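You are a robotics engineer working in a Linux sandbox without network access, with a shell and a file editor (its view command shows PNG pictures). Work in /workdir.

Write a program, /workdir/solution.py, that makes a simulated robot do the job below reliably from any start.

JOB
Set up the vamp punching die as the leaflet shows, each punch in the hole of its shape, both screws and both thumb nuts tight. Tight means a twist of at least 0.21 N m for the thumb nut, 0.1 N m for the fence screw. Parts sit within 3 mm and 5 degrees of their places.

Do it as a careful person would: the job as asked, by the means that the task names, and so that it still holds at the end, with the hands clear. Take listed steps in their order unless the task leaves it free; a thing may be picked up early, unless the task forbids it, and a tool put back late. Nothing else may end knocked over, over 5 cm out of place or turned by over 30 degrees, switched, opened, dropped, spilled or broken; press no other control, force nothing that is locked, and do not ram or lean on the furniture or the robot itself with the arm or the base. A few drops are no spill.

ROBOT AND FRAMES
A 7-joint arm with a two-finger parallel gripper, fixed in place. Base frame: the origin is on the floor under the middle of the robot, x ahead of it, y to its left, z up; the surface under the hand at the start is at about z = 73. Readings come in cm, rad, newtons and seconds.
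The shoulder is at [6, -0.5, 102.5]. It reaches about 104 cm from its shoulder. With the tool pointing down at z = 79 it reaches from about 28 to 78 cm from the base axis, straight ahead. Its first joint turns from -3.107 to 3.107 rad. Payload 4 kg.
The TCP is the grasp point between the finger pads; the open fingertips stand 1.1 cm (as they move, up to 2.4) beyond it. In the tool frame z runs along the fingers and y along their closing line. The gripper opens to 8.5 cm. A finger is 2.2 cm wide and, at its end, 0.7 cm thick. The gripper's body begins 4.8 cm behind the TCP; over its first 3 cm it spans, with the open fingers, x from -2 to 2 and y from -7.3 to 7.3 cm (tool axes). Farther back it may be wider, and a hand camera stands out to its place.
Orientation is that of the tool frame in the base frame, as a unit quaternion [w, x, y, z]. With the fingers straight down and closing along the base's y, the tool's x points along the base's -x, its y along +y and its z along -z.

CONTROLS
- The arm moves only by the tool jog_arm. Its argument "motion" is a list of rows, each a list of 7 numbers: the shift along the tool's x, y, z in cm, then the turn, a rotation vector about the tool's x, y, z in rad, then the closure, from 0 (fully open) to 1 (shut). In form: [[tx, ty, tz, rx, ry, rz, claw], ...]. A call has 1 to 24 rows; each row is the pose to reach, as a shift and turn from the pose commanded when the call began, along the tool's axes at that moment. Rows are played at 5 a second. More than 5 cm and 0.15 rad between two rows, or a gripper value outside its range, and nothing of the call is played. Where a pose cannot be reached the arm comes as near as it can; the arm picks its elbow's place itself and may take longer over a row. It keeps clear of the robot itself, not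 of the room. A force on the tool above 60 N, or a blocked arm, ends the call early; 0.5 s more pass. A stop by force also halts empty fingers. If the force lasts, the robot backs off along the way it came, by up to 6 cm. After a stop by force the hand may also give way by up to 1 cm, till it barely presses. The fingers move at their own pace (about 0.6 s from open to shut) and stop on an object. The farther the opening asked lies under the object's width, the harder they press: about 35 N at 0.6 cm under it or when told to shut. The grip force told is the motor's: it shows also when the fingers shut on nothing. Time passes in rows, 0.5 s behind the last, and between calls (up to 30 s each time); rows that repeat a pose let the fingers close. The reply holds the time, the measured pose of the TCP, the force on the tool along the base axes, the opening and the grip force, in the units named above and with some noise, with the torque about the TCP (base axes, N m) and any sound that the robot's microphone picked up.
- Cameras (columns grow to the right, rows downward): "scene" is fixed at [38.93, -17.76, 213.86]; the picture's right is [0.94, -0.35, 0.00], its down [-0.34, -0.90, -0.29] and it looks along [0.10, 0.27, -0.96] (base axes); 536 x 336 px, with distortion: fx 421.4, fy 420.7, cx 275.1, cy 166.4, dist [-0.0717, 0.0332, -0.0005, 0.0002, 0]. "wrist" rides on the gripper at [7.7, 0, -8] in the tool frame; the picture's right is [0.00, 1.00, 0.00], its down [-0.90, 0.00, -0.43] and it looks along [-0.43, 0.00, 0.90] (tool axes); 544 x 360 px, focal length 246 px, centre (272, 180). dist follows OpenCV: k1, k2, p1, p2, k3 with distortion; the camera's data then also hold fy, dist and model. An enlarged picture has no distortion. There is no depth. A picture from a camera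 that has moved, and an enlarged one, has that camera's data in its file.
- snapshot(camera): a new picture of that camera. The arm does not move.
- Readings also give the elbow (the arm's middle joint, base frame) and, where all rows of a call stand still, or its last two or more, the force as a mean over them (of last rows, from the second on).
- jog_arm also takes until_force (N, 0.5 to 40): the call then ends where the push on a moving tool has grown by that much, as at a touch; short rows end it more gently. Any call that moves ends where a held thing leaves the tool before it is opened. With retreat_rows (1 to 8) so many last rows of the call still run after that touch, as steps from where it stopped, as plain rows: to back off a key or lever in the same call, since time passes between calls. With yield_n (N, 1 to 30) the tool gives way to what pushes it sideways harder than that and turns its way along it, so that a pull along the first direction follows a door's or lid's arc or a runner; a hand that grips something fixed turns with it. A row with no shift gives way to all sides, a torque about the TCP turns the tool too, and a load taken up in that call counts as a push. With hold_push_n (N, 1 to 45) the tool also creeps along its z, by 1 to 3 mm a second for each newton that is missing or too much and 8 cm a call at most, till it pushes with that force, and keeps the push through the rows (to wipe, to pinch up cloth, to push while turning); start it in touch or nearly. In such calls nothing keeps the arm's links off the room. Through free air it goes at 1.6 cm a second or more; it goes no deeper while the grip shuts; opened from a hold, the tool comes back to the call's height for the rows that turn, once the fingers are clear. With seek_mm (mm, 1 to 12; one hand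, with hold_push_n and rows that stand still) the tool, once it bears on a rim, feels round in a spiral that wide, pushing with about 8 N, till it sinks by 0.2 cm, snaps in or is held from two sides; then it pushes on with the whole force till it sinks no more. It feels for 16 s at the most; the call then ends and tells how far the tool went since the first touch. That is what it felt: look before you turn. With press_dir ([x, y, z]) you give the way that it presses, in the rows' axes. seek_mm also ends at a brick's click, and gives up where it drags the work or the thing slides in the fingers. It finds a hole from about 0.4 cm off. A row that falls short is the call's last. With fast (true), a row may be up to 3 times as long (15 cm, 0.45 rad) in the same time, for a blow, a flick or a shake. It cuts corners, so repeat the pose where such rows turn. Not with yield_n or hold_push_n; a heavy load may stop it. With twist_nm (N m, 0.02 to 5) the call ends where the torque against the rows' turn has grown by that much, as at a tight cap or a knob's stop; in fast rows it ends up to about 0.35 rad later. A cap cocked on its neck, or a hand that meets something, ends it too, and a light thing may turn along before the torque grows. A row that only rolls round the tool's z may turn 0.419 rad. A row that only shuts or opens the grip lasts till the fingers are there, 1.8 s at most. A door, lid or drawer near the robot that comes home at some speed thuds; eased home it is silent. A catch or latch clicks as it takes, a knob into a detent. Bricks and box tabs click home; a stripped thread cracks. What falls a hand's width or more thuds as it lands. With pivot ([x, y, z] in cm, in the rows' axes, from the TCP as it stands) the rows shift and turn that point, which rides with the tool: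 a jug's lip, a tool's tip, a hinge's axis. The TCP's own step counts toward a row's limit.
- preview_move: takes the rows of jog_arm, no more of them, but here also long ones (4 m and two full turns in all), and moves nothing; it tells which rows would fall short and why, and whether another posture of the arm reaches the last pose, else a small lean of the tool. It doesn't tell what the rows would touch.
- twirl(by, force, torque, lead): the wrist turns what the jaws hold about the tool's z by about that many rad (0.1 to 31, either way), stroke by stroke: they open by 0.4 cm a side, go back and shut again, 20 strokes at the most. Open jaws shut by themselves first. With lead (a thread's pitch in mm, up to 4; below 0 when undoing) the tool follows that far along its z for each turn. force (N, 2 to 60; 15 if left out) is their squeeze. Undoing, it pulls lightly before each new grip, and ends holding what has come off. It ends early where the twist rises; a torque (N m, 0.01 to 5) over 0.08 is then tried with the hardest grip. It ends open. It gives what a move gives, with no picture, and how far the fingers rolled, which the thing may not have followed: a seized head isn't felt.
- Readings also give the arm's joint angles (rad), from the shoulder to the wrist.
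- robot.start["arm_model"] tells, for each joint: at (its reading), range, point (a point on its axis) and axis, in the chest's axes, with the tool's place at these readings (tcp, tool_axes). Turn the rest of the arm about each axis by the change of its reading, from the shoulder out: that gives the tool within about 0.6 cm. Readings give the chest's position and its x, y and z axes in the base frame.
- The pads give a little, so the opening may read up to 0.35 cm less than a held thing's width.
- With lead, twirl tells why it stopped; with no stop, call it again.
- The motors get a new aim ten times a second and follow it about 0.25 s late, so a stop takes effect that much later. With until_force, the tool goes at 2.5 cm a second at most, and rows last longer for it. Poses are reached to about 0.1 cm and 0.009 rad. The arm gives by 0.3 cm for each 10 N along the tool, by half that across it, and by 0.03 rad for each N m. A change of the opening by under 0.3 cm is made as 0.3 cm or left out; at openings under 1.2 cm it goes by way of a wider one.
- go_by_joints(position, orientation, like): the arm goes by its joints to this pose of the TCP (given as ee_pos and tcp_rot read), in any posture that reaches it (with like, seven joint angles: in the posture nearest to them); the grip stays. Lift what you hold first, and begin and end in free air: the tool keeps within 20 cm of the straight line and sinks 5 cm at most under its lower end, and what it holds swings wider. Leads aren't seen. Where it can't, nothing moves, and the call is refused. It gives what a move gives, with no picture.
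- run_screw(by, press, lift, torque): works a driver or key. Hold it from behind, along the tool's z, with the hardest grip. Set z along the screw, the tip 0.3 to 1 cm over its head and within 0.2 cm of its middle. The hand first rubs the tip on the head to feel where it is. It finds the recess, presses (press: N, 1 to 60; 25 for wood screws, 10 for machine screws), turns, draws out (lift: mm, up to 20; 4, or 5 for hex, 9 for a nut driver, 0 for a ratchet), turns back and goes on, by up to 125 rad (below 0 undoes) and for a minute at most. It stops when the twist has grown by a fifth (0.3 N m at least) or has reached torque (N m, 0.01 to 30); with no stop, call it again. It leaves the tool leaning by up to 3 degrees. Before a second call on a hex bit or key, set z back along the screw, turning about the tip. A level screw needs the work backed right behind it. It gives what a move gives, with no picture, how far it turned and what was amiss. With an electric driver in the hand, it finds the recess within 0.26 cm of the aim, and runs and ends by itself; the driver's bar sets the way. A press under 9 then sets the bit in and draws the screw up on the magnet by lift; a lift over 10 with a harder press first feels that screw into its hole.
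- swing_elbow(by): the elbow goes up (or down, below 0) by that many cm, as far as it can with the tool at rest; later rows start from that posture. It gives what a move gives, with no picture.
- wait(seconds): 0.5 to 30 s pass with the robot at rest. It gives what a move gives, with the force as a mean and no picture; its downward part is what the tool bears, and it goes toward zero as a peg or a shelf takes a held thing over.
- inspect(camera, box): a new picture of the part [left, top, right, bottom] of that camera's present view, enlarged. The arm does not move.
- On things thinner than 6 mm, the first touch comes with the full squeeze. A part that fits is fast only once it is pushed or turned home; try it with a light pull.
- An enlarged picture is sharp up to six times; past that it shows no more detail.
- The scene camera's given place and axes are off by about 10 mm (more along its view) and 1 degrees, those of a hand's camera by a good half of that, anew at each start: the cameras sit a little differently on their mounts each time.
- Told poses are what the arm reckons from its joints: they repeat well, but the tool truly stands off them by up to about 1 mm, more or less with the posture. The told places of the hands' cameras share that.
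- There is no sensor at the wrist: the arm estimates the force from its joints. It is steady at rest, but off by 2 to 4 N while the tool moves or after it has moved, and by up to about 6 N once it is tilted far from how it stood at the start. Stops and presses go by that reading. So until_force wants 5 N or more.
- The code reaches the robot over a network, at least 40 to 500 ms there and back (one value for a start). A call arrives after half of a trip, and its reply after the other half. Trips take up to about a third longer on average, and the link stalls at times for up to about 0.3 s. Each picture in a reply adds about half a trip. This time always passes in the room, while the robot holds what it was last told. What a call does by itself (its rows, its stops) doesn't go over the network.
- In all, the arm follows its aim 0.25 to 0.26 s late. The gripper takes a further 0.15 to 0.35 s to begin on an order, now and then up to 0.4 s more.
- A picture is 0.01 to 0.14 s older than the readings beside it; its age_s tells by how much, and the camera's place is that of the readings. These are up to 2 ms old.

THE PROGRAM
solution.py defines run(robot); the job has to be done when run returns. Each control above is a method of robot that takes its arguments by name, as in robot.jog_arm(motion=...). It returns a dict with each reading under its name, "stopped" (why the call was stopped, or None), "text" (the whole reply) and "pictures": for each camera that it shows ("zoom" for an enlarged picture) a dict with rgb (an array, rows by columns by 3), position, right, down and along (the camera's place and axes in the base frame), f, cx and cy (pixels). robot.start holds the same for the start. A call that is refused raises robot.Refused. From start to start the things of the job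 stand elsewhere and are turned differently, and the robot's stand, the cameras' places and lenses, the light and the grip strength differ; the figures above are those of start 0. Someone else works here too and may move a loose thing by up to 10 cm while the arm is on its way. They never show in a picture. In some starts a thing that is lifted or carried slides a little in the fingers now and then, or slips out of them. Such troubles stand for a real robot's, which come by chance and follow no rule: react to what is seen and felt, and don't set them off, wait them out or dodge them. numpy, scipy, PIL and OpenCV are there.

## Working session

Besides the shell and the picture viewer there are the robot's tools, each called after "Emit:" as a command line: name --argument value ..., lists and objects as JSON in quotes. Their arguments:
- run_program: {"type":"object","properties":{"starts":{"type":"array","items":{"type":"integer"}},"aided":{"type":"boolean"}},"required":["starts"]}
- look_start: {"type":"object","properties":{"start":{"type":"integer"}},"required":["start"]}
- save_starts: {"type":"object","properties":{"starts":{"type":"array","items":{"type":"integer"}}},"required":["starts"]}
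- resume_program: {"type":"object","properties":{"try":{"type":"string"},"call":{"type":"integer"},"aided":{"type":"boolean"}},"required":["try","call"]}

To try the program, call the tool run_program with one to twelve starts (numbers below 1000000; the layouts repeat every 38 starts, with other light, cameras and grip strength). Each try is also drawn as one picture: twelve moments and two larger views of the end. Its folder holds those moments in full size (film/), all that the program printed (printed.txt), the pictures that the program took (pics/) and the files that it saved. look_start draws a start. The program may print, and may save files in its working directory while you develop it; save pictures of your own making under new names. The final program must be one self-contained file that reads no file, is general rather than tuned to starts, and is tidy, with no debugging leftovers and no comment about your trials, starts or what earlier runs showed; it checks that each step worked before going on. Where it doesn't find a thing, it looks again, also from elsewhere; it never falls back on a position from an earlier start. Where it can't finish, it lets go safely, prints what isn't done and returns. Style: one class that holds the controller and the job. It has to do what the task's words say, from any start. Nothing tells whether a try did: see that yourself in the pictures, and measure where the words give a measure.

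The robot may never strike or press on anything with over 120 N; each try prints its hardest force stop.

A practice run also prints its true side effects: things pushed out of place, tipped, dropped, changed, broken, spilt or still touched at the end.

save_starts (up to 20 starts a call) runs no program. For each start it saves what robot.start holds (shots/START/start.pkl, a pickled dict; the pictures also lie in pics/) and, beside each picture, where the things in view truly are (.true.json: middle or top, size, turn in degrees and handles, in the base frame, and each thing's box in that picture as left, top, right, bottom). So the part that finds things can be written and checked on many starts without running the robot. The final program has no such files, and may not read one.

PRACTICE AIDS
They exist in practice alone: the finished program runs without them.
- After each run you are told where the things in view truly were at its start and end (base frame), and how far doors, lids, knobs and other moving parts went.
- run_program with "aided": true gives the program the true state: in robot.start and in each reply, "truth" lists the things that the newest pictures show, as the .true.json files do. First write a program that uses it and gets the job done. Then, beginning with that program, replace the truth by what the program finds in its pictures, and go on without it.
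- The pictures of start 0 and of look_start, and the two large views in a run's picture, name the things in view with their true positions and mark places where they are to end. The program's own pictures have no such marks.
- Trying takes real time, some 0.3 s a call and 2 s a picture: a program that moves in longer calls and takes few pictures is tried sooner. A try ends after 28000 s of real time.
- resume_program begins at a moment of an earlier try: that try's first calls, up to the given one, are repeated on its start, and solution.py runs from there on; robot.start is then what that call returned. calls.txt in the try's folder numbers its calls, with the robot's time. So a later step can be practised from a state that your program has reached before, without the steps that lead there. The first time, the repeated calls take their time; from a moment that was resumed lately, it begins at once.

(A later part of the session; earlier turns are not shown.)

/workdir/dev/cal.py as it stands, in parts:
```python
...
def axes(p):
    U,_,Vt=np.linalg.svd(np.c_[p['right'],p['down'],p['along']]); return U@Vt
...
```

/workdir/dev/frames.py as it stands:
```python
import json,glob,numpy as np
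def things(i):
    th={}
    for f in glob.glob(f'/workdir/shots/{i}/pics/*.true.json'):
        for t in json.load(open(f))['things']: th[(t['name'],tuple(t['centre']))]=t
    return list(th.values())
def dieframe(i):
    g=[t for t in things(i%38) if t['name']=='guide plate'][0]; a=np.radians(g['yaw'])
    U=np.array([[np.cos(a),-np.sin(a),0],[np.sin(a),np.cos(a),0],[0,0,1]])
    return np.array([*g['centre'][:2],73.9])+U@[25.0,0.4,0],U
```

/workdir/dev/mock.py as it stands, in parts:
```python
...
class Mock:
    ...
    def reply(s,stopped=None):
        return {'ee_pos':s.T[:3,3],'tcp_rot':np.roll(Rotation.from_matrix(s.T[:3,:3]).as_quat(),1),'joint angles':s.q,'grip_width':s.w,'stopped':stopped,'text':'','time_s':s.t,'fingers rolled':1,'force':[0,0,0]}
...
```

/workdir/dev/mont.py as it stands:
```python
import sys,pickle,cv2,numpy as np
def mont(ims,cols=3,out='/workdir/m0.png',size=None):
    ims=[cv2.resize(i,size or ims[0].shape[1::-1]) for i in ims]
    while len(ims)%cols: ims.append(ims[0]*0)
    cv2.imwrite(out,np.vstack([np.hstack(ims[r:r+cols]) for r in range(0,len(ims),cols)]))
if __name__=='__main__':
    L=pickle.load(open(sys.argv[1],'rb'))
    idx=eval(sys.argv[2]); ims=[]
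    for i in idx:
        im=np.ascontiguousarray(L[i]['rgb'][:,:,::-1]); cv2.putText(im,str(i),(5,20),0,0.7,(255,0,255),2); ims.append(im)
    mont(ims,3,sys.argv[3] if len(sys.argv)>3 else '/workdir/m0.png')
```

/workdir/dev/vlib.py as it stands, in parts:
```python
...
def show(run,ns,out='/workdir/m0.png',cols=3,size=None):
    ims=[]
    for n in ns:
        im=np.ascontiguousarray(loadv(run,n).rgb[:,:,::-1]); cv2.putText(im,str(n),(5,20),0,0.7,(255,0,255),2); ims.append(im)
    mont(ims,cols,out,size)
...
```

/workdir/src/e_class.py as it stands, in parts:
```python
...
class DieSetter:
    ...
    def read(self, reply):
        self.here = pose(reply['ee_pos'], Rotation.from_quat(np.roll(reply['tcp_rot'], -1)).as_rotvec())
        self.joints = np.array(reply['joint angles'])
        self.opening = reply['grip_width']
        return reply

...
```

```bash
cd /workdir
for n in 0 2 3 4 7 9 10 11 13 14 16 19; do echo "== $n"; grep -a -E "SETBACK|GIVEUP|TIGHTEN|sought|drag|neighbour" runs/021_start$n/log.txt | sed -E 's/ +v[0-9]+//g; s/ t[0-9]+ r[0-9]+ c[0-9]+//; s/; the commanded pose is now the measured one//' | cut -c1-90 | awk '{k=$0; sub(/^\[[0-9]+\] /,"",k); if(k==p){c++}else{if(p!="")print l (c>1?" x" c:""); l=$0; c=1; p=k}} END{print l (c>1?" x" c:"")}' | head -30; done; du -sh runs/021_start0; df -h /workdir | tail -1
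```

```text
== 0
[128] sought -0.25 [ 0.045  0.158 -0.25 ]
[171] sought 4.62 [ 0.253 -0.542  4.624]
[171] SETBACK the spring does not go into its seat
[216] sought 4.85 [-0.472  0.603  4.853]
[216] SETBACK the spring does not go into its seat
[239] sought 2.9 [-0.309  0.393  2.898]
[239] SETBACK the spring does not go into its seat
[262] sought 4.88 [-0.415  0.589  4.876]
[262] SETBACK the spring does not go into its seat
[285] sought 4.88 [-0.433  0.573  4.884]
[285] SETBACK the spring does not go into its seat
[308] sought 4.96 [-0.4    0.512  4.959]
[308] SETBACK the spring does not go into its seat
[330] sought 4.88 [-0.493  0.506  4.882]
[330] SETBACK the spring does not go into its seat
[353] sought 4.81 [-0.304  0.655  4.811]
[353] SETBACK the spring does not go into its seat
[376] sought 4.9 [-0.407  0.59   4.898]
[376] SETBACK the spring does not go into its seat
[398] sought 4.88 [-0.379  0.667  4.879]
[398] SETBACK the spring does not go into its seat
[421] sought 4.88 [-0.327  0.627  4.878]
[421] SETBACK the spring does not go into its seat
[444] sought 5.04 [-0.336  0.527  5.037]
[444] SETBACK the spring does not go into its seat
[467] sought 5.02 [-0.37   0.535  5.017]
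[467] SETBACK the spring does not go into its seat
[475] GIVEUP spring the spring does not go into its seat
== 2
[211] sought 4.94 [-0.395  0.385  4.942]
[211] SETBACK the spring does not go into its seat
[231] SETBACK the spring has slid in the fingers
[253] sought 4.97 [-0.456  0.386  4.968]
[253] SETBACK the spring does not go into its seat
[297] sought -0.54 [-0.317  0.331 -0.537]
[462] sought -1.41 [ 0.664 -0.108 -1.41 ]
[469] SETBACK the round punch is not where it was
[507] SETBACK no round punch is to be found x4
[687] SETBACK the round punch is not where it was
[725] SETBACK no round punch is to be found
[726] SETBACK too many surveys x4
[730] GIVEUP round punch too many surveys
[744] sought -0.26 [ 0.136  0.17  -0.257]
[824] SETBACK the thumb nut is not where it was
[825] SETBACK too many surveys x9
[834] GIVEUP thumb nut too many surveys
[834] SETBACK too many surveys x12
[846] GIVEUP thumb nut too many surveys
== 3
[195] sought -0.45 [ 0.248 -0.285 -0.453]
[217] sought 3.38 [-0.378  0.375  3.383]
[217] SETBACK the spring does not go into its seat
[240] sought 5.01 [-0.481  0.406  5.012]
[240] SETBACK the spring does not go into its seat
[263] sought 5.1 [-0.446  0.336  5.103]
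[263] SETBACK the spring does not go into its seat
[286] sought 4.99 [-0.48   0.401  4.995]
[286] SETBACK the spring does not go into its seat
[309] sought 5.01 [-0.526  0.309  5.01 ]
[309] SETBACK the spring does not go into its seat
[332] sought 5.12 [-0.398  0.327  5.125]
[332] SETBACK the spring does not go into its seat
[354] sought 5.04 [-0.488  0.412  5.035]
[354] SETBACK the spring does not go into its seat
[377] sought 5.11 [-0.441  0.339  5.113]
[377] SETBACK the spring does not go into its seat
[399] sought 4.99 [-0.434  0.556  4.989]
[399] SETBACK the spring does not go into its seat
[498] SETBACK stopped in row 4: the held thing left the tool
[546] SETBACK stopped in row 5: the held thing left the tool
[743] SETBACK stopped in row 7: the held thing left the tool
[833] SETBACK stopped in row 8: the held thing left the tool
[899] SETBACK the thumb nut has slid in the fingers
[912] SETBACK the thumb nut is not where it was
[969] SETBACK the fingers meet something over the thumb nut x8
[1038] GIVEUP thumb nut the fingers meet something over the thumb nut
[1068] SETBACK stopped in row 12: the held thing left the tool
[1143] SETBACK the thumb nut is not where it was
[1144] SETBACK too many surveys x7
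== 4
[154] SETBACK the screw is not where it was x11
[453] GIVEUP screw the screw is not where it was
[510] sought -0.83 [-0.456  0.462 -0.833]
[617] drag [36.33 5.79 3.92 t25 h44.9] [ 0.353 -0.354 -0.   ]
[713] SETBACK stopped in row 5: the held thing left the tool
[714] SETBACK too many surveys x11
[725] GIVEUP round punch too many surveys
[725] SETBACK too many surveys x12
[737] GIVEUP bush too many surveys
[737] SETBACK too many surveys x12
[749] GIVEUP bush too many surveys
[749] SETBACK too many surveys x12
[761] GIVEUP strike plate too many surveys
== 7
[66] SETBACK stopped in row 9: the held thing left the tool
[210] SETBACK stopped in row 4: the held thing left the tool
[296] SETBACK stopped in row 7: the held thing left the tool
[349] sought 5.12 [-0.328  0.331  5.122]
[349] SETBACK the spring does not go into its seat
[372] sought -0.56 [-0.325  0.218 -0.556]
[394] sought 5.01 [-0.406  0.524  5.008]
[394] SETBACK the spring does not go into its seat
[416] sought 4.79 [-0.501  0.645  4.794]
[416] SETBACK the spring does not go into its seat
[439] sought 4.9 [-0.386  0.627  4.897]
[439] SETBACK the spring does not go into its seat
[462] sought 5.11 [-0.361  0.425  5.109]
[462] SETBACK the spring does not go into its seat
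[484] sought 4.92 [-0.381  0.611  4.918]
[484] SETBACK the spring does not go into its seat
[507] sought 4.97 [-0.4   0.54  4.97]
[507] SETBACK the spring does not go into its seat
[529] sought 4.98 [-0.357  0.617  4.982]
[529] SETBACK the spring does not go into its seat
[551] sought 5.01 [-0.303  0.621  5.008]
[551] SETBACK the spring does not go into its seat
[573] sought 4.87 [-0.428  0.669  4.872]
[573] SETBACK the spring does not go into its seat
[596] sought -0.69 [-0.347  0.509 -0.689]
[639] sought -0.77 [-0.408  0.174 -0.773]
[832] sought -0.12 [ 0.067  0.063 -0.121]
[854] sought 0.02 [0.029 0.118 0.024]
[880] SETBACK the thumb nut is not where it was x4
[1129] GIVEUP thumb nut the thumb nut is not where it was
== 9
[64] SETBACK the fence has moved
[69] SETBACK the fence is not where it was
[176] SETBACK stopped in row 9: the held thing left the tool
[311] sought 4.83 [ 0.296 -0.605  4.831]
[311] SETBACK the spring does not go into its seat
[336] sought 4.83 [ 0.202 -0.482  4.834]
[336] SETBACK the spring does not go into its seat
[361] sought 4.94 [ 0.138 -0.455  4.94 ]
[361] SETBACK the spring does not go into its seat
[385] sought -0.12 [-0.032 -0.045 -0.124]
[407] sought 4.87 [-0.576  0.53   4.868]
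[407] SETBACK the spring does not go into its seat
[430] sought 4.84 [-0.405  0.589  4.842]
[430] SETBACK the spring does not go into its seat
[453] sought 4.86 [-0.548  0.561  4.862]
[453] SETBACK the spring does not go into its seat
[476] sought 4.88 [-0.344  0.592  4.884]
[476] SETBACK the spring does not go into its seat
[540] sought -1.45 [-0.505  0.068 -1.452]
[691] SETBACK stopped in row 5: the held thing left the tool
[743] sought -0.11 [-0.133 -0.029 -0.109]
[789] SETBACK no bush is to be found x3
[881] SETBACK too many surveys x9
[890] GIVEUP bush too many surveys
[946] SETBACK the thumb nut is not where it was
[947] SETBACK too many surveys x9
[956] GIVEUP thumb nut too many surveys
[956] SETBACK too many surveys x12
[968] GIVEUP thumb nut too many surveys
== 10
[61] drag [-10.01 13.14 3.65 t12 h89.9] [ 1.417 -2.119  0.   ]
[69] SETBACK the fence is not where it was
[177] sought -0.26 [ 0.159  0.081 -0.262]
[186] SETBACK the screw has moved x2
[208] sought -0.83 [ 0.03   0.339 -0.825]
[214] SETBACK the screw is not where it was
[283] sought -0.22 [-0.443  0.089 -0.223]
[291] SETBACK the screw has moved x3
[314] SETBACK the screw is not where it was x5
[459] SETBACK no screw is to be found
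[501] SETBACK the screw is not where it was
[502] SETBACK too many surveys x5
[507] GIVEUP screw too many surveys
[513] SETBACK the pad has moved
[518] SETBACK the pad is not where it was
[519] SETBACK too many surveys x10
[529] GIVEUP pad too many surveys
== 11
[97] drag [14.28 5.69 3.65 t0 h74.9] [-1.061 -0.351 -0.   ]
[143] SETBACK the screw has moved x7
[190] SETBACK the screw is not where it was
[191] GIVEUP screw the screw is not where it was
[256] SETBACK the pad has moved
[261] SETBACK the pad is not where it was
[371] sought 5.04 [-0.418  0.369  5.036]
[371] SETBACK the spring does not go into its seat
[394] sought 4.98 [-0.454  0.427  4.981]
[394] SETBACK the spring does not go into its seat
[417] sought -0.47 [-0.253  0.21  -0.474]
[458] sought -0.3 [-0.191 -0.032 -0.299]
[478] sought -0.37 [-0.175  0.089 -0.366]
[555] sought -0.92 [-0.02   0.353 -0.923]
[653] sought -0.17 [-0.081  0.029 -0.167]
[730] SETBACK the thumb nut is not where it was
[781] sought 1.56 [ 0.114 -0.256  1.559]
[781] SETBACK the thumb nut does not go into its seat
[808] SETBACK the thumb nut is not where it was x2
[919] drag [-6.57 6.68 3.58 t0 h89.9] [-0.351  1.061 -0.   ]
[927] drag [-6.80 7.61 3.58 t0 h89.9] [0. 0. 0.]
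[935] drag [-6.83 7.70 3.58 t0 h89.9] [0. 0. 0.]
[939] GIVEUP thumb nut the thumb nut is not where it was
[943] drag [-6.83 7.77 3.58 t0 h89.9] [0. 0. 0.]
[951] drag [-6.84 7.79 3.58 t0 h89.9] [0. 0. 0.]
[959] drag [-6.83 7.84 3.58 t0 h89.9] [0. 0. 0.]
[967] drag [-6.82 7.91 3.58 t0 h89.9] [0. 0. 0.]
[975] drag [-6.84 7.95 3.58 t0 h89.9] [0. 0. 0.]
[983] drag [-6.85 7.99 3.58 t0 h89.9] [0. 0. 0.]
[991] drag [-6.85 8.01 3.58 t0 h89.9] [0. 0. 0.]
== 13
[125] SETBACK the screw is not where it was
[182] sought -0.45 [ 0.563  0.151 -0.447]
[192] SETBACK the screw has moved
[202] SETBACK the fingers meet something over the screw x7
[258] GIVEUP screw the fingers meet something over the screw
[266] SETBACK the fingers meet something over the screw x11
[377] SETBACK the screw has moved
[378] GIVEUP screw the screw has moved
[412] SETBACK the spring has slid in the fingers
[435] sought 5.27 [0.189 0.061 5.273]
[435] SETBACK the spring does not go into its seat
[777] SETBACK the thumb nut is not where it was x2
[957] SETBACK stopped in row 8: the held thing left the tool
[1045] GIVEUP thumb nut stopped in row 8: the held thing left the tool
[1081] SETBACK the thumb nut is not where it was
[1282] GIVEUP thumb nut the thumb nut is not where it was
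== 14
[141] SETBACK the pad has moved
[147] SETBACK the pad is not where it was
[222] sought 4.87 [-0.446  0.59   4.866]
[222] SETBACK the spring does not go into its seat
[246] sought 4.77 [ 0.217 -0.456  4.773]
[246] SETBACK the spring does not go into its seat
[270] sought -0.53 [-0.256  0.315 -0.527]
[292] sought -0.78 [-0.454  0.541 -0.78 ]
[335] sought 0.44 [-0.111 -0.607  0.438]
[335] SETBACK the diamond punch does not go into its seat
[361] SETBACK the diamond punch has slid in the fingers
[389] sought -0.4 [ 0.053  0.341 -0.403]
[429] SETBACK the fingers did not close on the slot punch x2
[503] sought -0.74 [-0.067 -0.199 -0.738]
[646] SETBACK the thumb nut is not where it was
[700] drag [-7.69 6.68 3.58 t0 h90.0] [-0.354  1.06  -0.   ]
[708] drag [-7.98 7.58 3.58 t0 h90.0] [0. 0. 0.]
[716] drag [-7.99 7.61 3.58 t0 h90.0] [0. 0. 0.]
[724] drag [-7.95 7.65 3.58 t0 h90.0] [0. 0. 0.]
[739] SETBACK the fingers did not close on the thumb nut
[775] SETBACK the thumb nut is not where it was
[843] GIVEUP thumb nut the thumb nut is not where it was
[847] SETBACK the thumb nut is not where it was x3
[1041] sought 0.47 [-0.48   0.448  0.469]
[1047] SETBACK the thumb nut is not where it was
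[1048] SETBACK too many surveys x4
[1052] GIVEUP thumb nut too many surveys
== 16
[64] SETBACK the fence has moved
[169] SETBACK the pad has moved
[175] SETBACK the pad is not where it was
[249] sought 5.02 [0.165 0.37  5.023]
[249] SETBACK the spring does not go into its seat
[292] sought 5.02 [0.019 0.544 5.025]
[292] SETBACK the spring does not go into its seat
[314] sought 4.97 [0.018 0.6   4.969]
[314] SETBACK the spring does not go into its seat
[427] SETBACK stopped in row 4: the held thing left the tool
[534] sought -0.65 [-0.393  0.098 -0.65 ]
[595] sought -1.06 [ 0.023  0.315 -1.059]
[615] sought -0.14 [-0.015 -0.03  -0.139]
[705] SETBACK the thumb nut has slid in the fingers
[716] SETBACK the thumb nut is not where it was
[785] sought 0.34 [0.57  0.03  0.342]
[791] SETBACK the thumb nut is not where it was
[841] SETBACK stopped in row 10: the held thing left the tool
[907] sought 0.43 [ 0.124 -0.011  0.435]
[957] sought 0.48 [-0.471  0.887  0.48 ]
[959] GIVEUP thumb nut stopped in row 10: the held thing left the tool
[963] SETBACK the thumb nut is not where it was x2
[1021] SETBACK too many surveys x9
[1030] GIVEUP thumb nut too many surveys
== 19
[144] SETBACK the pad has moved
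[149] SETBACK the pad is not where it was
[220] SETBACK stopped in row 5: the held thing left the tool
[325] SETBACK the spring has slid in the fingers
[344] SETBACK stopped in row 5: the held thing left the tool
[680] SETBACK the thumb nut is not where it was
[732] sought -0.03 [-0.223  0.174 -0.034]
[753] SETBACK the thumb nut is not where it was
[860] sought 1.9 [-0.324  0.276  1.9  ]
[860] SETBACK the thumb nut does not go into its seat
[881] sought 0.11 [ 1.132 -0.209  0.109]
[887] SETBACK the thumb nut is not where it was
[939] GIVEUP thumb nut the thumb nut is not where it was
[959] SETBACK the thumb nut is not where it was
[960] SETBACK too many surveys x10
[970] GIVEUP thumb nut too many surveys
111M	runs/021_start0
/dev/vda        252G  5.6G   76G   7% /
```

```bash
cd /workdir; cat > dev/lg.sh <<'EOF'
#!/bin/sh
# usage: lg.sh run_start from to  -> log lines with call numbers in range
sed -E 's/ +(v[0-9]+)/ \1/g; s/; the commanded pose is now the measured one//' runs/$1/log.txt | awk -v a=$2 -v b=$3 '{ if (match($0,/\[[0-9]+ t/)) {n=substr($0,RSTART+1,RLENGTH-3)+0}; if (n>=a && n<=b) print }' | sed -E 's/( v[0-9]+){8,}( v[0-9]+)/ ..\2/; s/ r[0-9]+ c[0-9]+//' | cut -c1-${4:-220}
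EOF
cat > dev/cl.sh <<'EOF'
#!/bin/sh
# usage: cl.sh run_start from to  -> calls
awk -v a=$2 -v b=$3 '$1>=a && $1<=b' runs/$1/calls.log | sed -E 's/tcp_rot[^|]*\| //; s/joint angles.*chest axes[^|]*//; s/; the commanded pose is now the measured one//' | cut -c1-${4:-330}
EOF
chmod +x dev/*.sh; dev/lg.sh 021_start0 0 240; dev/cl.sh 021_start0 162 175 420
```

```text
 v0 v1 v2 v3 v4 v5 v6 v7[17 t29] calib 0.5187019790558449 [ 0.097 -0.223 -0.784] [-0.003  0.006  0.009] [56.184 28.671 73.852] [ 0.     0.    -0.784]
 v8[19 t32] leaflet 0.6638632345508214 [0.62 21.92 -0.64 t61 h-4.4]
 .. v26[55 t77] found guide plate [0.665]
[55 t77] found rack [0.744]
[55 t77] found strike plate [0.629]
[55 t77] found pad [0.713]
[55 t77] found fence [0.661 0.104]
[55 t77] found screw block [0.693]
[55 t77] found screwdriver [0.422]
[55 t77] found spring [1.01  0.981]
[55 t77] found large punch [0.848]
[55 t77] found slot punch [0.767 0.722]
[55 t77] found diamond punch [0.706 0.624]
[55 t77] found round punch [0.709 0.671]
[55 t77] found bush [0.686 0.539]
[55 t77] found thumb nut [0.748 0.675]
[55 t77] found screw [0.582 0.484 0.312 0.294 0.278 0.269 0.248 0.237 0.232 0.212 0.2  ]
[55 t77] ['screw[-11.14 -16.47 0.21 t83 h13.4]', 'screw[-9.13 -12.30 0.21 t81 h76.0]']
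[55 t77] STATE s1 call 55
 v27 v28[59 t112] examine fence [0.571 0.571] [11.23 -10.91 0.09 t5 h168.2] was [11.17 -10.99 0.03 t0 h168.1]
[59 t112] plan fence [1.061] 1.7999999999999998 0.35 seat
 v29[61 t116] last look 0.72 [-0.03   0.039  0.   ] tool [11.21 -11.00 2.74 t0 h-11.8] [ 0.511  0.78   0.436  1.567 -0.391  0.885 -0.918]
[64 t122] gripped 0.01 1.8 1.8
 v30[67 t126] in hand 0.66 0.06 [ 0.024 -0.008  0.009] [-0.     0.008 -0.001] 1.8
[68 t129] put 0.02 [-0.00 -3.71 4.35 t0 h-0.0] [ 0.714  0.862  0.382  1.487 -0.386  0.871 -0.984]
 v31 v32[74 t138] examine fence [0.488 0.505] [0.06 -3.58 1.74 t3 h-179.8] was [0.00 -3.70 1.60 t0 h180.0]
[74 t138] STATE 1 call 74
 v33 v34[78 t144] examine screw [0.541 0.541 0.562] [-9.07 -12.28 0.28 t82 h76.8] was [-9.13 -12.30 0.21 t81 h76.0]
[78 t144] plan screw [0.324] 1.1 0.35 [33.97 -16.16 0.29 t82 h37.8]
 v35[80 t164] last look 0.46 [-0.036 -0.04   0.   ] tool [-8.67 -10.41 2.69 t1 h77.8] [ 0.644  0.646  0.01   1.801 -0.014  0.684 -0.049]
[83 t169] gripped -0.04 1.03 1.1
 v36[87 t177] in hand 0.18 0.03 [-0.021 -0.003  0.004] [-0.     0.006 -0.   ] 1.03
[88 t180] put -0.0 [35.17 -17.72 2.68 t0 h-52.2] [ 0.091  1.08   0.536  1.087 -0.525  1.103 -1.251]
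 v37 v38[95 t192] examine screw [0.501 0.59  0.603] [-11.04 -16.49 0.23 t80 h12.9] was [-11.14 -16.47 0.21 t83 h13.4]
[95 t192] plan screw [2.522] 1.1 0.35 seat
 v39[98 t218] last look 0.38 [-0.043  0.024 -0.   ] tool [-8.01 -15.83 2.71 t50 h12.2] [ 0.23   0.981  0.073  1.503 -0.609  1.426 -0.403]
[101 t223] gripped 0.07 1.03 1.1
 v40[105 t231] in hand 0.24 0.04 [-0.033 -0.001 -0.001] [-0.     0.003 -0.   ] 1.03
[106 t236] put 0.02 [-6.20 -4.41 5.43 t30 h22.5] [ 1.19   0.799  0.45   1.833  0.428  0.443 -1.662]
 v41 v42[112 t245] examine screw [0.592 0.596] [-4.49 -3.68 1.38 t0 h-157.6] was [-4.50 -3.70 1.43 t0 h-157.5]
[112 t245] STATE 2 call 112
 v43 v44[116 t252] examine screw [0.51  0.51  0.494] [34.01 -16.18 0.26 t81 h127.5] was [33.97 -16.16 0.29 t82 h127.8]
[116 t252] plan screw [1.608] 1.1 0.35 seat
 v45[120 t265] last look 0.51 [0.044 0.026 0.   ] tool [36.02 -18.89 2.31 t59 h126.5] [-0.621  1.368 -0.222  0.702 -0.705  1.566  2.143]
[123 t270] gripped 0.07 1.08 1.1
 v46[126 t277] in hand 0.43 0.02 [-0.009 -0.014  0.003] [ 0.001 -0.002 -0.   ] 1.08
[127 t282] put 0.68 [3.44 -2.63 5.58 t22 h135.0] [0.752 1.011 0.29  1.126 0.094 1.241 0.96 ]
[128 t285] sought -0.25 [ 0.045  0.158 -0.25 ]
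 v47 v48[135 t296] examine screw [0.576 0.578] [4.51 -3.65 1.37 t1 h-44.8] was [4.50 -3.70 1.43 t0 h-45.0]
[135 t296] STATE 3 call 135
 v49 v50[139 t302] examine pad [0.668 0.668] [-27.68 7.93 0.08 t0 h11.8] was [-27.68 7.95 0.12 t0 h11.8]
[139 t302] plan pad [1.916] 4.6 0.35 seat
 v51[142 t307] last look 0.68 [-0.045  0.002  0.   ] tool [-27.68 7.93 2.47 t0 h11.8] [ 1.098  1.033  0.304  0.963 -0.281  1.18  -1.407]
[145 t313] gripped -0.03 4.55 4.6
 v52[148 t317] in hand 0.64 0.07 [-0.044  0.001 -0.044] [-0.     0.001  0.001] 4.55
[149 t323] put 0.06 [0.05 1.50 4.02 t0 h0.0] [ 0.688  0.948  0.326  1.279 -0.323  0.963 -1.093]
 v53 v54[155 t332] examine pad [0.67 0.67] [-0.00 1.55 1.72 t0 h179.8] was [0.00 1.50 1.60 t0 h180.0]
[155 t332] STATE 4 call 155
 v55 v56[159 t338] examine spring [1.003 1.003] [9.44 10.50 0.05 t0 h44.3] was [9.40 10.51 0.05 t0 h44.3]
[159 t338] plan spring [0.174] 2.4 0.35 seat
 v57[161 t357] last look 0.98 [ 0.011  0.007 -0.   ] tool [9.40 10.41 2.91 t8 h66.8] [ 0.443  1.072  0.037  0.845 -0.026  1.094 -0.035]
[164 t363] gripped -0.04 2.0 2.4
 v58[168 t370] in hand 0.46 1.05 [-0.623  0.001  0.831] [0.    0.003 0.   ] 2.0
[170 t375] put 6.19 [-8.82 1.50 5.51 t7 h-180.0] [ 0.375  0.871 -0.466  1.241  0.248  1.114  1.553]
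[171 t385] sought 4.62 [ 0.253 -0.542  4.624]
[171 t385] SETBACK the spring does not go into its seat
 v59[175 t393] in hand 0.84 0.79 [ 0.502 -0.004 -0.607] [-0.001 -0.    -0.   ] 2.4
[177 t398] put 0.03 [13.78 -10.98 3.15 t7 h57.0] [ 0.269  0.784  0.093  1.688 -0.119  0.545  0.101]
 v60 v61[184 t408] examine spring [0.944 0.945] [13.89 -10.87 0.03 t0 h-121.7] was [13.78 -10.98 0.00 t0 h-123.0]
[184 t408] plan spring [0.125] 2.4 0.35 seat
 v62[186 t432] last look 0.97 [-0.043  0.009  0.   ] tool [13.82 -10.99 2.78 t0 h58.7] [ 0.25   0.778  0.068  1.497 -0.058  0.873  0.075]
[189 t438] gripped -0.06 2.0 2.4
 v63[192 t443] in hand 0.46 0.02 [-0.014 -0.004  0.009] [-0.     0.001 -0.   ] 2.0
[194 t451] put -0.04 [-8.51 1.50 4.49 t0 h-0.0] [ 0.84   0.909  0.326  1.353 -0.323  0.929 -1.222]
 v64 v65[201 t463] examine spring [0.925 0.923] [-8.35 1.46 4.07 t0 h-1.3] was [-8.40 1.50 4.00 t0 h-0.0]
[201 t463] STATE 5 call 201
 v66 v67[205 t469] examine spring [0.977 0.977] [20.51 -3.41 2.47 t0 h-136.1] was [20.49 -3.39 2.46 t0 h-135.4]
[205 t469] plan spring [0.12] 2.4 0.35 seat
 v68[207 t490] last look 1.0 [-0.013 -0.042 -0.   ] tool [20.56 -3.30 2.78 t0 h66.2] [ 0.187  0.99   0.009  1.023 -0.009  1.129  0.194]
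[210 t496] gripped 0.02 2.0 2.4
 v69[213 t501] in hand 0.46 0.78 [-0.489 -0.001  0.595] [-0.     0.003 -0.   ] 1.96
[215 t506] put 6.4 [9.03 1.50 5.08 t0 h-0.0] [ 0.494  0.915  0.262  1.059 -0.229  1.197 -1.03 ]
[216 t515] sought 4.85 [-0.472  0.603  4.853]
[216 t515] SETBACK the spring does not go into its seat
 v70[219 t520] in hand 0.73 0.66 [ 0.443 -0.003 -0.444] [-0.002  0.042  0.   ] 2.35
[221 t524] put -0.04 [13.95 -10.73 2.92 t3 h57.0] [ 0.216  0.874  0.01   1.463 -0.009  0.846  0.009]
 v71 v72[228 t534] examine spring [0.994 0.994] [13.89 -10.83 0.03 t0 h-122.6] was [13.78 -10.98 0.00 t0 h-123.0]
[228 t534] plan spring [0.112] 2.4 0.35 seat
 v73[230 t558] last look 0.97 [-0.01   0.007 -0.   ] tool [13.96 -10.73 2.78 t0 h57.5] [ 0.208  0.782 -0.005  1.491  0.009  0.871  0.003]
[233 t563] gripped -0.0 1.96 2.4
 v74[236 t568] in hand 0.46 0.69 [-0.486 -0.003  0.477] [-0.    -0.002  0.   ] 1.96
[238 t573] put 6.52 [9.01 1.50 4.96 t0 h0.0] [ 0.492  0.913  0.244  1.063 -0.206  1.19  -1.044]
[239 t582] sought 2.9 [-0.309  0.393  2.898]
[239 t582] SETBACK the spring does not go into its seat
162 jog_arm 1 {} time_s: 358.2 | ee_pos: [70.21, 29.41, 81.27] | force: [-0.8, 1.3, 0.5] | mean force: [-0.82, 1.27, 0.49] | moment: [-0.2, -0.29, 0.1] | grip_width: 3.08 | finger_force: 0.0 | 
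163 jog_arm 9 {'until_force': 7} time_s: 361.4 | ee_pos: [70.15, 29.42, 76.72] | force: [-0.3, 0.4, 1.2] | mean force: [-0.26, 0.4, 1.43] | moment: [0.16, -0.09, 0.05] | grip_width: 3.08 | finger_force: 0.0 | 
164 jog_arm 1 {} time_s: 362.6 | ee_pos: [70.15, 29.39, 76.89] | force: [-0.5, 1.3, 2.0] | mean force: [-0.35, 1.3, 1.0] | moment: [-0.09, -0.18, -0.07] | grip_width: 2.0 | finger_force: 35.0 | 
165 jog_arm 5 {} time_s: 364.2 | ee_pos: [70.17, 29.42, 79.31] | force: [-0.6, 1.1, -0.4] | mean force: [-0.78, 0.84, -0.5] | moment: [-0.08, -0.15, 0.32] | grip_width: 2.0 | finger_force: 34.4 | 
166 jog_arm 15 {} time_s: 367.8 | ee_pos: [56.71, 34.62, 86.15] | force: [0.7, 1.4, 1.7] | moment: [-0.14, -0.01, 0.13] | grip_width: 2.0 | finger_force: 34.8 | 
167 jog_arm 7 {} time_s: 369.8 | ee_pos: [51.34, 35.65, 86.52] | force: [0.7, 0.4, 0.1] | mean force: [0.54, 0.32, -0.1] | moment: [0.06, -0.13, 0.09] | grip_width: 2.0 | finger_force: 34.8 | 
169 jog_arm 8 {} time_s: 372.2 | ee_pos: [51.03, 35.93, 87.39] | force: [0.1, 0.5, -0.3] | mean force: [0.45, 0.35, -0.26] | moment: [0.01, -0.03, 0.0] | grip_width: 2.0 | finger_force: 34.8 | 
170 jog_arm 24 {'until_force': 12} time_s: 375.2 | ee_pos: [50.98, 36.01, 85.56] | force: [-1.0, -0.3, 2.6] | moment: [0.12, -0.36, -0.03] | grip_width: 2.0 | finger_force: 34.9 | | stopped in row 12: the force on the tool changed by as much as was asked; the commanded pose now lies on the row's line, as far along as the tool got
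171 jog_arm 3 {'hold_push_n': 10, 'seek_mm': 5, 'press_dir': [-0.13083192101982719, 0.002227019975148646, 0.9914020621444621]} time_s: 385.4 | ee_pos: [51.25, 35.42, 83.99] | force: [-0.5, 0.7, 2.8] | mean force: [-1.73, 0.04, 7.91] | moment: [-0.12, -0.18, -0.04] | grip_width: 2.4 | finger_force: 35.3 | | stopped in row 3: it sank and bears again, or is held from two sides
172 jog_arm 5 {} time_s: 387.0 | ee_pos: [51.22, 35.39, 86.51] | force: [-0.6, -0.6, -0.8] | mean force: [-0.61, -0.44, -0.78] | moment: [0.16, -0.09, -0.18] | grip_width: 2.4 | finger_force: 34.9 | 
173 jog_arm 14 {} time_s: 390.5 | ee_pos: [57.66, 18.8, 86.18] | force: [-0.1, 1.2, -0.4] | moment: [-0.01, -0.09, 0.1] | grip_width: 2.4 | finger_force: 34.8 | 
174 jog_arm 11 {} time_s: 393.3 | ee_pos: [58.58, 11.27, 80.67] | force: [0.3, 0.4, 0.4] | mean force: [0.03, 0.41, 0.12] | moment: [0.04, -0.19, 0.02] | grip_width: 2.4 | finger_force: 34.6 | 
```

```bash
cd /workdir; cat dev/vlib.py; cat dev/all.py; cat dev/sub.py
```

```text
import sys,pickle,time,glob
sys.path.insert(0,'/workdir/dev')
from frames import dieframe,things
from mont import mont
import numpy as np
np.set_printoptions(precision=3,suppress=True,linewidth=170)
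def draw(view,items,scale=1,crop=None):
    im=cv2.resize(np.ascontiguousarray(view.rgb[:,:,::-1]),None,fx=scale,fy=scale,interpolation=cv2.INTER_CUBIC)
    for body,place,bl,*c in items:
        _,px,n,_=contour(changed(view,blockers=bl),body,place)
        for p in px: cv2.circle(im,tuple(int(x) for x in np.round(((p+0.5)*scale-0.5)*16)),12,c[0] if c else (255,0,255),-1,cv2.LINE_AA,4)
    return im
def fit_dims(make,sight,x0,spread,reaches,verbose=False):
    """sight: list of (view, key, place(x), blockers); make(x,key)->shape. joint GN over x (dims and poses)."""
    x=np.array(x0,float); spread=np.array(spread,float); ims=[tones(s[0]) for s in sight]
    for reach in reaches:
        rows=[]; sup=[]; cache={}
        def mk(k,key):
            if (k,key) not in cache:
                y=x.copy()
                if k>=0: y[k]+=1e-5
                cache[k,key]=make(y,key)
            return cache[k,key]
        for im,(v,key,place,bl,idx) in zip(ims,sight):
            b=mk(-1,key); T=place(x); pts,px,n,_=contour(changed(v,blockers=bl),b,T)
            if len(pts)<4: sup.append(0); continue
            look={tuple(p):i for i,p in enumerate(b.points)}; ii=np.array([look[tuple(p)] for p in pts])
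            span=max(2,reach*v.f/norm(carry(T,b.middle))); off,cl=nearest_edges(im,px,n,span)
            J=np.zeros((len(pts),len(x)))
            for k in idx:
                y=x.copy(); y[k]+=1e-5; bb=mk(k,key) if k<make.n else b
                if len(bb.points)!=len(b.points): bb=b
                J[:,k]=((project(v,carry(place(y),bb.points[ii]))-px)*n).sum(1)/1e-5*spread[k]
            rows.append((J,off,cl,np.full(len(pts),span))); sup.append((cl*np.exp(-(off/span)**2)).mean())
        J,off,cl,span=(np.concatenate(c) for c in zip(*rows)); st=np.zeros(len(x))
        for _ in range(4):
            w=cl/span**2/(1+(3*(off-J@st)/span)**2)
            st=np.linalg.solve(J.T*w@J+np.eye(len(x)),J.T*w@off-(x-x0)/spread)
        x=x+st*spread
    return x,np.array(sup)
def loadv(run,n):
    v=Record(**pickle.load(open(f'/workdir/runs/{run}/v{n:03d}.pkl','rb')))
    if not hasattr(v,'scale'):
        ray=v.eye[:3,:3]@np.r_[(np.array([272,180])-v.centre)/v.f,1]; v.scale=v.f/((75-v.eye[2,3])/ray[2])
    return v
def show(run,ns,out='/workdir/m0.png',cols=3,size=None):
    ims=[]
    for n in ns:
        im=np.ascontiguousarray(loadv(run,n).rgb[:,:,::-1]); cv2.putText(im,str(n),(5,20),0,0.7,(255,0,255),2); ims.append(im)
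    mont(ims,cols,out,size)
STARTS=(0,2,4,9,10,11,13,14,16,19)
def loads(st,r='019'):
    run=f'{r}_start{st}'; S=pickle.load(open(f'/workdir/runs/{run}/survey.pkl','rb')); return S,[loadv(run,n) for n in S['views']]
def ortho(V,frame,corner,extent,z,cell,grid=5):
    size=tuple(int(e/cell) for e in extent); acc=np.zeros((size[1],size[0],3),np.float32); cov=np.zeros(size[::-1],np.float32)
    for v in V:
        pl=frame@pose((*corner,z)); m=plan_view(v,open_pixels(v),pl,size,cell); acc+=plan_view(v,v.rgb.astype(np.float32),pl,size,cell)*m[...,None]; cov+=m
    im=np.ascontiguousarray((acc/np.maximum(cov,1e-3)[...,None]).astype(np.uint8)[::-1,:,::-1])
    if grid:
        for u in np.arange(np.ceil(corner[0]/grid)*grid,corner[0]+extent[0],grid):
            for w in np.arange(np.ceil(corner[1]/grid)*grid,corner[1]+extent[1],grid):
                p=(int(round((u-corner[0])/cell)),size[1]-1-int(round((w-corner[1])/cell))); cv2.drawMarker(im,p,(255,0,255),cv2.MARKER_CROSS,7)
    return im
def strip(V,k,T,r=2.6,n=3,size=200,over=True):
    ims=[]
    for v in cut_outs(V,carry(T,k.body.middle),r)[:n]:
        sc=size/max(v.rgb.shape[:2]); im=draw(v,[(k.body,inv(v.eye)@T,v.blockers)] if over else [],sc)
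        c=np.zeros((size,size,3),np.uint8); c[:im.shape[0],:im.shape[1]]=im[:size,:size]; ims.append(c)
    return ims+[np.zeros((size,size,3),np.uint8)]*(n-len(ims))
def offline(S,quiet=False):
    s=DieSetter.__new__(DieSetter); s.frame=S['frame']; s.correction=S['correction']; s.told_mount=S['told_mount']
    s.things=[Record(sort=BASE,place=s.frame,seated=True,trusted=True)]; s.notes=[]; s.backdrop=STAND,s.frame@pose((3,22,-.9))@pose(turn=X*deg(60)); s.seat=s.wanted=None; s.note=(lambda *a: s.notes.append(a)) if quiet else (lambda *a: print(*a)); return s
def describe(s,t):
    D=inv(s.frame)@t.place; return '%s%s[%.1f,%.1f,%.2f t%.0f]'%(t.sort.name[:5],'?'*(not t.trusted),*D[:3,3],np.degrees(np.arccos(np.clip(D[2,2],-1,1))))
import glob
for f in sorted(glob.glob('/workdir/src/[a-y]_*.py'))+['/workdir/dev/vlib.py']: exec(compile(open(f).read(),f,'exec'))
def sub(path,a,b,n=1):
    s=open(path).read(); assert s.count(a)>=1,(path,a); open(path,'w').write(s.replace(a,b) if n==0 else s.replace(a,b,n))
def block(path,start,end,new):
    s=open(path).read(); a=s.index(start); b=s.index(end,a+1) if end else len(s); open(path,'w').write(s[:a]+new+s[b:])
G,V,P,S,A,D,C=('/workdir/src/%s.py'%n for n in 'a_geom b_vision c_1parts c_search d_arm d_plan e_class'.split())
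```

```bash
cd /workdir; cat src/b_vision.py
```

```text
# ---------------------------------------------------------------- pictures

def project(view, points):
    """The pixels of points that are given in the camera's frame."""
    return points[..., :2] / np.maximum(points[..., 2:], 0.1) * view.f + view.centre


def sample(image, pixels):
    rows = pixels.reshape(len(pixels), -1, 2).astype(np.float32)
    values = cv2.remap(image, rows, None, cv2.INTER_LINEAR, borderMode=cv2.BORDER_REPLICATE)
    return values.reshape(pixels.shape[:-1] + image.shape[2:])


def tones(view):
    """The picture on a logarithmic scale, where an edge is as strong in the shade as in the light."""
    return cv2.GaussianBlur(np.log(view.rgb + np.float32(30)), (0, 0), 0.8)


def contour(view, body, place):
    """The body's visible edge samples: points (its frame), pixels, outward normals, and which bound its colour.

    The body's place and those of the view's blockers (body, place) are given in the camera's frame.
    """
    seen, outline = facing_edges(body, inv(place)[:3, 3])
    points = carry(place, body.points[seen])
    pixels = project(view, points)
    along, outward = (project(view, points + 0.01 * way[seen] @ place[:3, :3].T) - pixels
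                      for way in (body.along, body.face_a + body.face_b))
    normals = unit(along) @ [[0, 1], [-1, 0]]
    normals[(normals * outward).sum(1) < 0] *= -1
    keep = (pixels > 4).all(1) & (pixels < np.array(view.rgb.shape[1::-1]) - 5).all(1)
    keep &= norm(along, axis=1) * points[:, 2] / view.f > 0.002
    sight = unit(carry(place, body.middle))
    for blocker, spot in view.blockers:
        middle = carry(spot, blocker.middle)
        if norm(middle - (middle @ sight) * sight) < blocker.radius + body.radius:
            back = inv(spot)
            keep[keep] = ~hidden(carry(back, points[keep]), back[:3, 3], blocker)
    return body.points[seen][keep], pixels[keep], normals[keep], (outline & body.painted[seen])[keep]


def nearest_edges(image, pixels, normals, reach):
    """How far along each normal the likeliest edge lies, and how clear it is (0 to 1)."""
    steps = np.arange(-np.ceil(reach) - 2, np.ceil(reach) + 3)
    lines = pixels[:, None] + steps[:, None] * normals[:, None]
    aside = normals[:, None] @ [[0, 1], [-1, 0]]
    left, middle, right = (sample(image, lines + k * aside) for k in (-1, 0, 1))
    band = (left + middle + right) / 3
    across = norm(band[:, 2:] - band[:, :-2], axis=2)
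    lengthwise = norm(right - left, axis=2)[:, 1:-1]
    clear = (across - lengthwise).clip(0)
    clear = (clear / (across + 0.12))[:, 1:-1]
    before, here, after = across[:, :-2], across[:, 1:-1], across[:, 2:]
    steps = steps[2:-2]
    clear = clear * ((here >= before) & (here > after))
    best = np.arange(len(pixels)), (clear * np.exp(-(steps / reach) ** 2)).argmax(1)
    fraction = (after - before)[best] / np.maximum(2 * (2 * here - before - after)[best], 1e-6)
    return steps[best[1]] + fraction.clip(-0.5, 0.5), clear[best]


def align(sightings, spread, reaches):
    """Finds the figures that bring bodies onto their edges in pictures.

    A sighting is (view, body, place), where place(figures) is the body's pose in the camera's frame.
    The figures are expected within spread of zero; reaches are the search ranges (cm) of the rounds.
    Returns the figures and, for each sighting, how well its visible samples lie on edges and their number.
    """
    spread = np.array(spread, float)
    figures = np.zeros(len(spread))
    images = [tones(view) for view, *_ in sightings]
    for reach in (*reaches, 0):
        matches, support = [], []
        for image, (view, body, place) in zip(images, sightings):
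            spot = place(figures)
            points, pixels, normals, _ = contour(view, body, spot)
            if len(points) < 4:
                support.append((0, 0))
                continue
            scale = view.f / norm(carry(spot, body.middle))
            span = max(2.0, max(reach, 0.04) * scale)
            offsets, clear = nearest_edges(image, pixels, normals, span)
            support.append(((clear * np.exp(-(offsets / span) ** 2)).mean(), len(points)))
            slopes = [((project(view, carry(place(figures + step), points)) - pixels) * normals).sum(1) / 1e-3
                      for step in np.diag(spread * 1e-3)] if reach else []
            matches.append((np.transpose(slopes), offsets, clear, np.full(len(points), span)))
        if not reach or not matches:
            break
        slopes, offsets, clear, span = (np.concatenate(column) for column in zip(*matches))
        step = np.zeros(len(spread))
        for _ in range(4):
            weights = clear / span ** 2 / (1 + (3 * (offsets - slopes @ step) / span) ** 2)
            step = np.linalg.solve(slopes.T * weights @ slopes + np.eye(len(spread)),
                                   slopes.T * weights @ offsets - figures / spread)
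        figures = figures + step * spread
    return figures, np.reshape(support, (-1, 2)).T


def edge_field(image, blur):
    """Thin edges as their doubled direction times their clearness, spread over blur pixels."""
    gx, gy = (cv2.Sobel(image, cv2.CV_32F, *order, scale=0.25) for order in ((1, 0), (0, 1)))
    cos, sin, power = ((a * b).sum(2) for a, b in ((gx - gy, gx + gy), (2 * gx, gy), (np.hypot(gx, gy),) * 2))
    strength = np.sqrt(power)
    angle = np.arctan2(sin, cos) / 2
    grid = np.dstack(np.meshgrid(*map(np.arange, image.shape[1::-1])))
    step = np.dstack([np.cos(angle), np.sin(angle)])
    ridge = (strength >= sample(strength, grid + step)) & (strength > sample(strength, grid - step))
    field = np.dstack([cos, sin]) * (ridge / (power + 0.15 ** 2))[..., None]
    return cv2.GaussianBlur(field.astype(np.float32), (0, 0), blur) * blur * 2.5


def doubled(normals):
    return np.c_[normals[:, 0] ** 2 - normals[:, 1] ** 2, 2 * normals[:, 0] * normals[:, 1]]


def grid_of(step, *reaches):
    """Shifts a step apart, up to the given reach along each axis."""
    return np.array(list(product(*[step * np.arange(-round(r / step), round(r / step) + 1) for r in reaches])))


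def colour_field(view, colour, blur):
    """Which way this colour fades in the picture, spread over blur pixels; 1 where it ends at once."""
    image = cv2.GaussianBlur(np.float32(tint(view, colour)), (0, 0), blur)
    return np.dstack([cv2.Sobel(image, cv2.CV_32F, *order, scale=-0.31 * blur) for order in ((1, 0), (0, 1))])


def slide(views, body, places, shifts, blur):
    """Rates how well the body lies on edges at each of the places, moved by each of that place's shifts."""
    total, count = np.zeros(np.shape(shifts)[:2]), np.zeros((len(places), 1))
    for view in views:
        back = inv(view.eye)
        width = max(1, blur * view.scale)
        field = edge_field(tones(view), width)
        if body.colour:
            field = np.dstack([field, colour_field(view, body.colour, width)])
        for i, place in enumerate(places):
            points, _, normals, bounding = contour(view, body, back @ place)
            if len(points):
                pattern = np.c_[doubled(normals), normals * bounding[:, None] / max(bounding.mean(), 0.3)]
                moved = carry(back @ place, points) + (shifts[i] @ back[:3, :3].T)[:, None]
                total[i] += (sample(field, project(view, moved)) * pattern[:, :field.shape[2]]).sum((1, 2))
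                count[i] += len(points)
    return total / (count + 10)


def standing_out(views, body, place):
    """How much more of its colour the views show just inside the body's outline than just outside (up to 1)."""
    steps = []
    for view in views:
        _, pixels, normals, bounding = contour(view, body, inv(view.eye) @ place)
        if bounding.any():
            lines = pixels[bounding, None] + view.scale * np.array([-0.2, -0.1, 0.15, 0.3])[:, None] * normals[bounding, None]
            steps.extend(sample(tint(view, body.colour), lines) @ [0.5, 0.5, -0.5, -0.5])
    return np.sum(steps) / (len(steps) + 10)


def best_pose(views, body, places, shifts, blur, costs=0):
    scores = slide(views, body, places, [shifts] * len(places), blur) - costs
    place, shift = np.unravel_index(scores.argmax(), scores.shape)
    return nudged(places[place], shifts[shift])


def plan_view(view, image, plane, size, cell):
    """The image as it falls on a plane, in cells from the plane's origin on."""
    onto = (inv(view.eye) @ plane)[:3, [0, 1, 3]] * (cell, cell, 1)
    lens = np.array([[view.f, 0, view.centre[0]], [0, view.f, view.centre[1]], [0, 0, 1]])
    return cv2.warpPerspective(image, lens @ onto, size, flags=cv2.INTER_LINEAR | cv2.WARP_INVERSE_MAP)


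def amid(views, bodies):
    """The views, with these bodies (body, place) as blockers too."""
    return [changed(view, blockers=view.blockers + [(body, inv(view.eye) @ place) for body, place in bodies])
            for view in views]


def open_pixels(view):
    """1 where no blocker is in the picture."""
    mask = np.ones(view.rgb.shape[:2], np.float32)
    for body, place in view.blockers:
        for corners in body.corners:
            cv2.fillConvexPoly(mask, cv2.convexHull(project(view, carry(place, corners)).astype(np.int32)), 0)
    return mask


def plan_edges(views, plane, extent, cell):
    """The edges that the views agree on in a plane."""
    size = tuple(2 * int(length / cell) for length in extent)
    field, cover = np.zeros((size[1], size[0], 2), np.float32), np.zeros(size[::-1], np.float32)
    for view in views:
        image, valid = (plan_view(view, layer, plane, size, cell / 2) for layer in (tones(view), open_pixels(view)))
        valid = cv2.erode(valid, np.ones((7, 7))) > 0.99
        field += edge_field(image, 1.6) * valid[..., None]
        cover += valid
    field = cv2.resize(field / (cover + 0.3)[..., None], None, fx=0.5, fy=0.5, interpolation=cv2.INTER_AREA)
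    return Record(field=field, plane=plane @ pose((cell / 4, cell / 4, 0)), cell=cell)


def outline_matches(edges, sort):
    """Places of a flat thing whose top face lies in the plane of these edges, the likeliest first."""
    body, height = sort.body, sort.grip[1]
    rim = (abs(body.points[:, 2] - height) < 1e-6) & (body.face_b[:, 2] > 0.5)
    points, normals = body.points[rim] / edges.cell, np.cross(body.along[rim], Z)
    half = int(norm(points[:, :2], axis=1).max()) + 2
    field = np.pad(edges.field, ((half, half), (half, half), (0, 0)))
    best, best_angle = np.zeros((2, *edges.field.shape[:2]))
    for angle in np.arange(0, np.pi * (2 if sort.turns == 1 else 1), 1.5 / half):
        turn = pose(turn=Z * angle)
        x, y = np.round(carry(turn, points)[:, :2] + half).astype(int).T
        pattern = np.zeros((2 * half + 1, 2 * half + 1, 2), np.float32)
        np.add.at(pattern, (y, x), doubled(carry(turn, normals)) / len(points))
        score = cv2.matchTemplate(field, pattern, cv2.TM_CCORR)
        best_angle[score > best] = angle
        best = np.maximum(best, score)
    peaks = np.argwhere(best == ndimage.maximum_filter(best, 7))
    return [edges.plane @ pose((x * edges.cell, y * edges.cell, -height), Z * (best_angle[y, x] + half_turn))
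            for y, x in peaks[np.argsort(-best[tuple(peaks.T)])[:60]]
            for half_turn in ((0, np.pi) if sort.turns == 1 else (0,))]


def refine(views, body, place, spread, reaches):
    """Moves the body onto its edges, by about spread (shift, turn about its middle) along the outer axes.

    Returns how well the views bear it out (its support, 0 to 1) and its place.
    """
    centred = place @ pose(body.middle)

    def moved(figures):
        return nudged(centred, figures[:3], figures[3:]) @ pose(-body.middle)

    sightings = [(view, body, lambda figures, back=inv(view.eye): back @ moved(figures)) for view in views]
    figures, (support, count) = align(sightings, np.maximum(spread, 1e-4), reaches)
    support = support @ count / max(count.sum() + 10, 0.25 * len(body.points))
    if body.colour:
        support = 0.8 * support + 0.55 * standing_out(views, body, moved(figures))
    return support, moved(figures)


def best_of(fits):
    return max(fits, key=lambda fit: fit[0])


def cut_out(view, point, radius):
    """The part of a view round this point, or None if the point is not in it."""
    seen = carry(inv(view.eye), point)
    middle, size = project(view, seen), np.array(view.rgb.shape[1::-1])
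    border = 0.8 * view.f / seen[2]
    if (middle < border).any() or (middle > size - border).any():
        return None
    half = radius * view.f / seen[2] + 8
    left, top = (middle - half).clip(0).astype(int)
    right, bottom = (middle + half).astype(int)
    return changed(view, rgb=view.rgb[top:bottom, left:right], centre=view.centre - (left, top))


def cut_outs(views, point, radius):
    return [part for part in (cut_out(view, point, radius) for view in views) if part]


HUES = {'red': (15, 18, 0.12, 0.45), 'bronze': (47, 14, 0.3, 0.55), 'gold': (77, 14, 0.35, 0.75),
        'green': (137, 18, 0.22, 0.5), 'blue': (215, 35, 0.04, 0.3)}


def tint(view, colour):
    """How much each pixel looks like this colour, from 0 to 1."""
    red, green, blue = cv2.split(tones(view))
    purity, hue = cv2.cartToPolar(red - green, green - blue)
    if colour in ('grey', 'black'):
        step = max(1, round(view.scale * (0.35 if colour == 'grey' else 0.8)))
        usual_purity, usual_tone = (cv2.resize(ndimage.median_filter(layer[step // 2::step, step // 2::step], 9), layer.shape[::-1])
                                    for layer in (purity, green))
        paler = (usual_purity - purity) / (0.5 * usual_purity + 0.04)
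        darker = (usual_tone - green) / 0.3
        if colour == 'grey':
            return (paler.clip(-1, 1) + 0.5 * abs(darker).clip(0, 1) - 0.15).clip(0, 1)
        return (1.4 - purity / (0.7 * usual_purity + 0.03)).clip(0, 1) * (darker + 0.7).clip(0.25, 1)
    middle, width, weak, strong = HUES[colour]
    return np.exp(-(wrap(hue - deg(middle)) / deg(width)) ** 4) * ((purity - weak) / (strong - weak)).clip(0, 1)


def spots(views, plane, extent, heights, colour, size, cell=0.2):
    """Points above a plane where the views agree on a spot of this colour and size, the clearest first."""
    cells = tuple(int(length / cell) for length in extent)
    total, cover = np.zeros((2, len(heights), cells[1], cells[0]), np.float32)
    for view in views:
        free = cv2.erode(open_pixels(view), np.ones((5, 5)))
        layers = np.dstack([cv2.GaussianBlur(tint(view, colour) * free, (0, 0), 1.2), free])
        for i, height in enumerate(heights):
            flat = plan_view(view, layers, plane @ pose(Z * height), cells, cell)
            total[i] += flat[..., 0]
            cover[i] += flat[..., 1]
    mean = total / np.maximum(cover, 2.5)
    mean = np.array([cv2.GaussianBlur(layer, (0, 0), 0.25 * size / cell) - cv2.GaussianBlur(layer, (0, 0), size / cell)
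                     for layer in mean ** 1.5])
    peaks = np.argwhere((mean == ndimage.maximum_filter(mean, (3, 5, 5))) & (mean > 0.015))
    peaks = peaks[np.argsort(-mean[tuple(peaks.T)])]
    return carry(plane, np.c_[peaks[:, 2] * cell, peaks[:, 1] * cell, heights[peaks[:, 0]]])
```

```bash
cd /workdir; export OPENBLAS_NUM_THREADS=1; cat dev/mont.py | head -20; python -c "
exec(open('dev/all.py').read())
show('021_start0',[57,58,59,63,69,70],cols=3)"
```

```text
import sys,pickle,cv2,numpy as np
def mont(ims,cols=3,out='/workdir/m0.png',size=None):
    ims=[cv2.resize(i,size or ims[0].shape[1::-1]) for i in ims]
    while len(ims)%cols: ims.append(ims[0]*0)
    cv2.imwrite(out,np.vstack([np.hstack(ims[r:r+cols]) for r in range(0,len(ims),cols)]))
if __name__=='__main__':
    L=pickle.load(open(sys.argv[1],'rb'))
    idx=eval(sys.argv[2]); ims=[]
    for i in idx:
        im=np.ascontiguousarray(L[i]['rgb'][:,:,::-1]); cv2.putText(im,str(i),(5,20),0,0.7,(255,0,255),2); ims.append(im)
    mont(ims,3,sys.argv[3] if len(sys.argv)>3 else '/workdir/m0.png')
```

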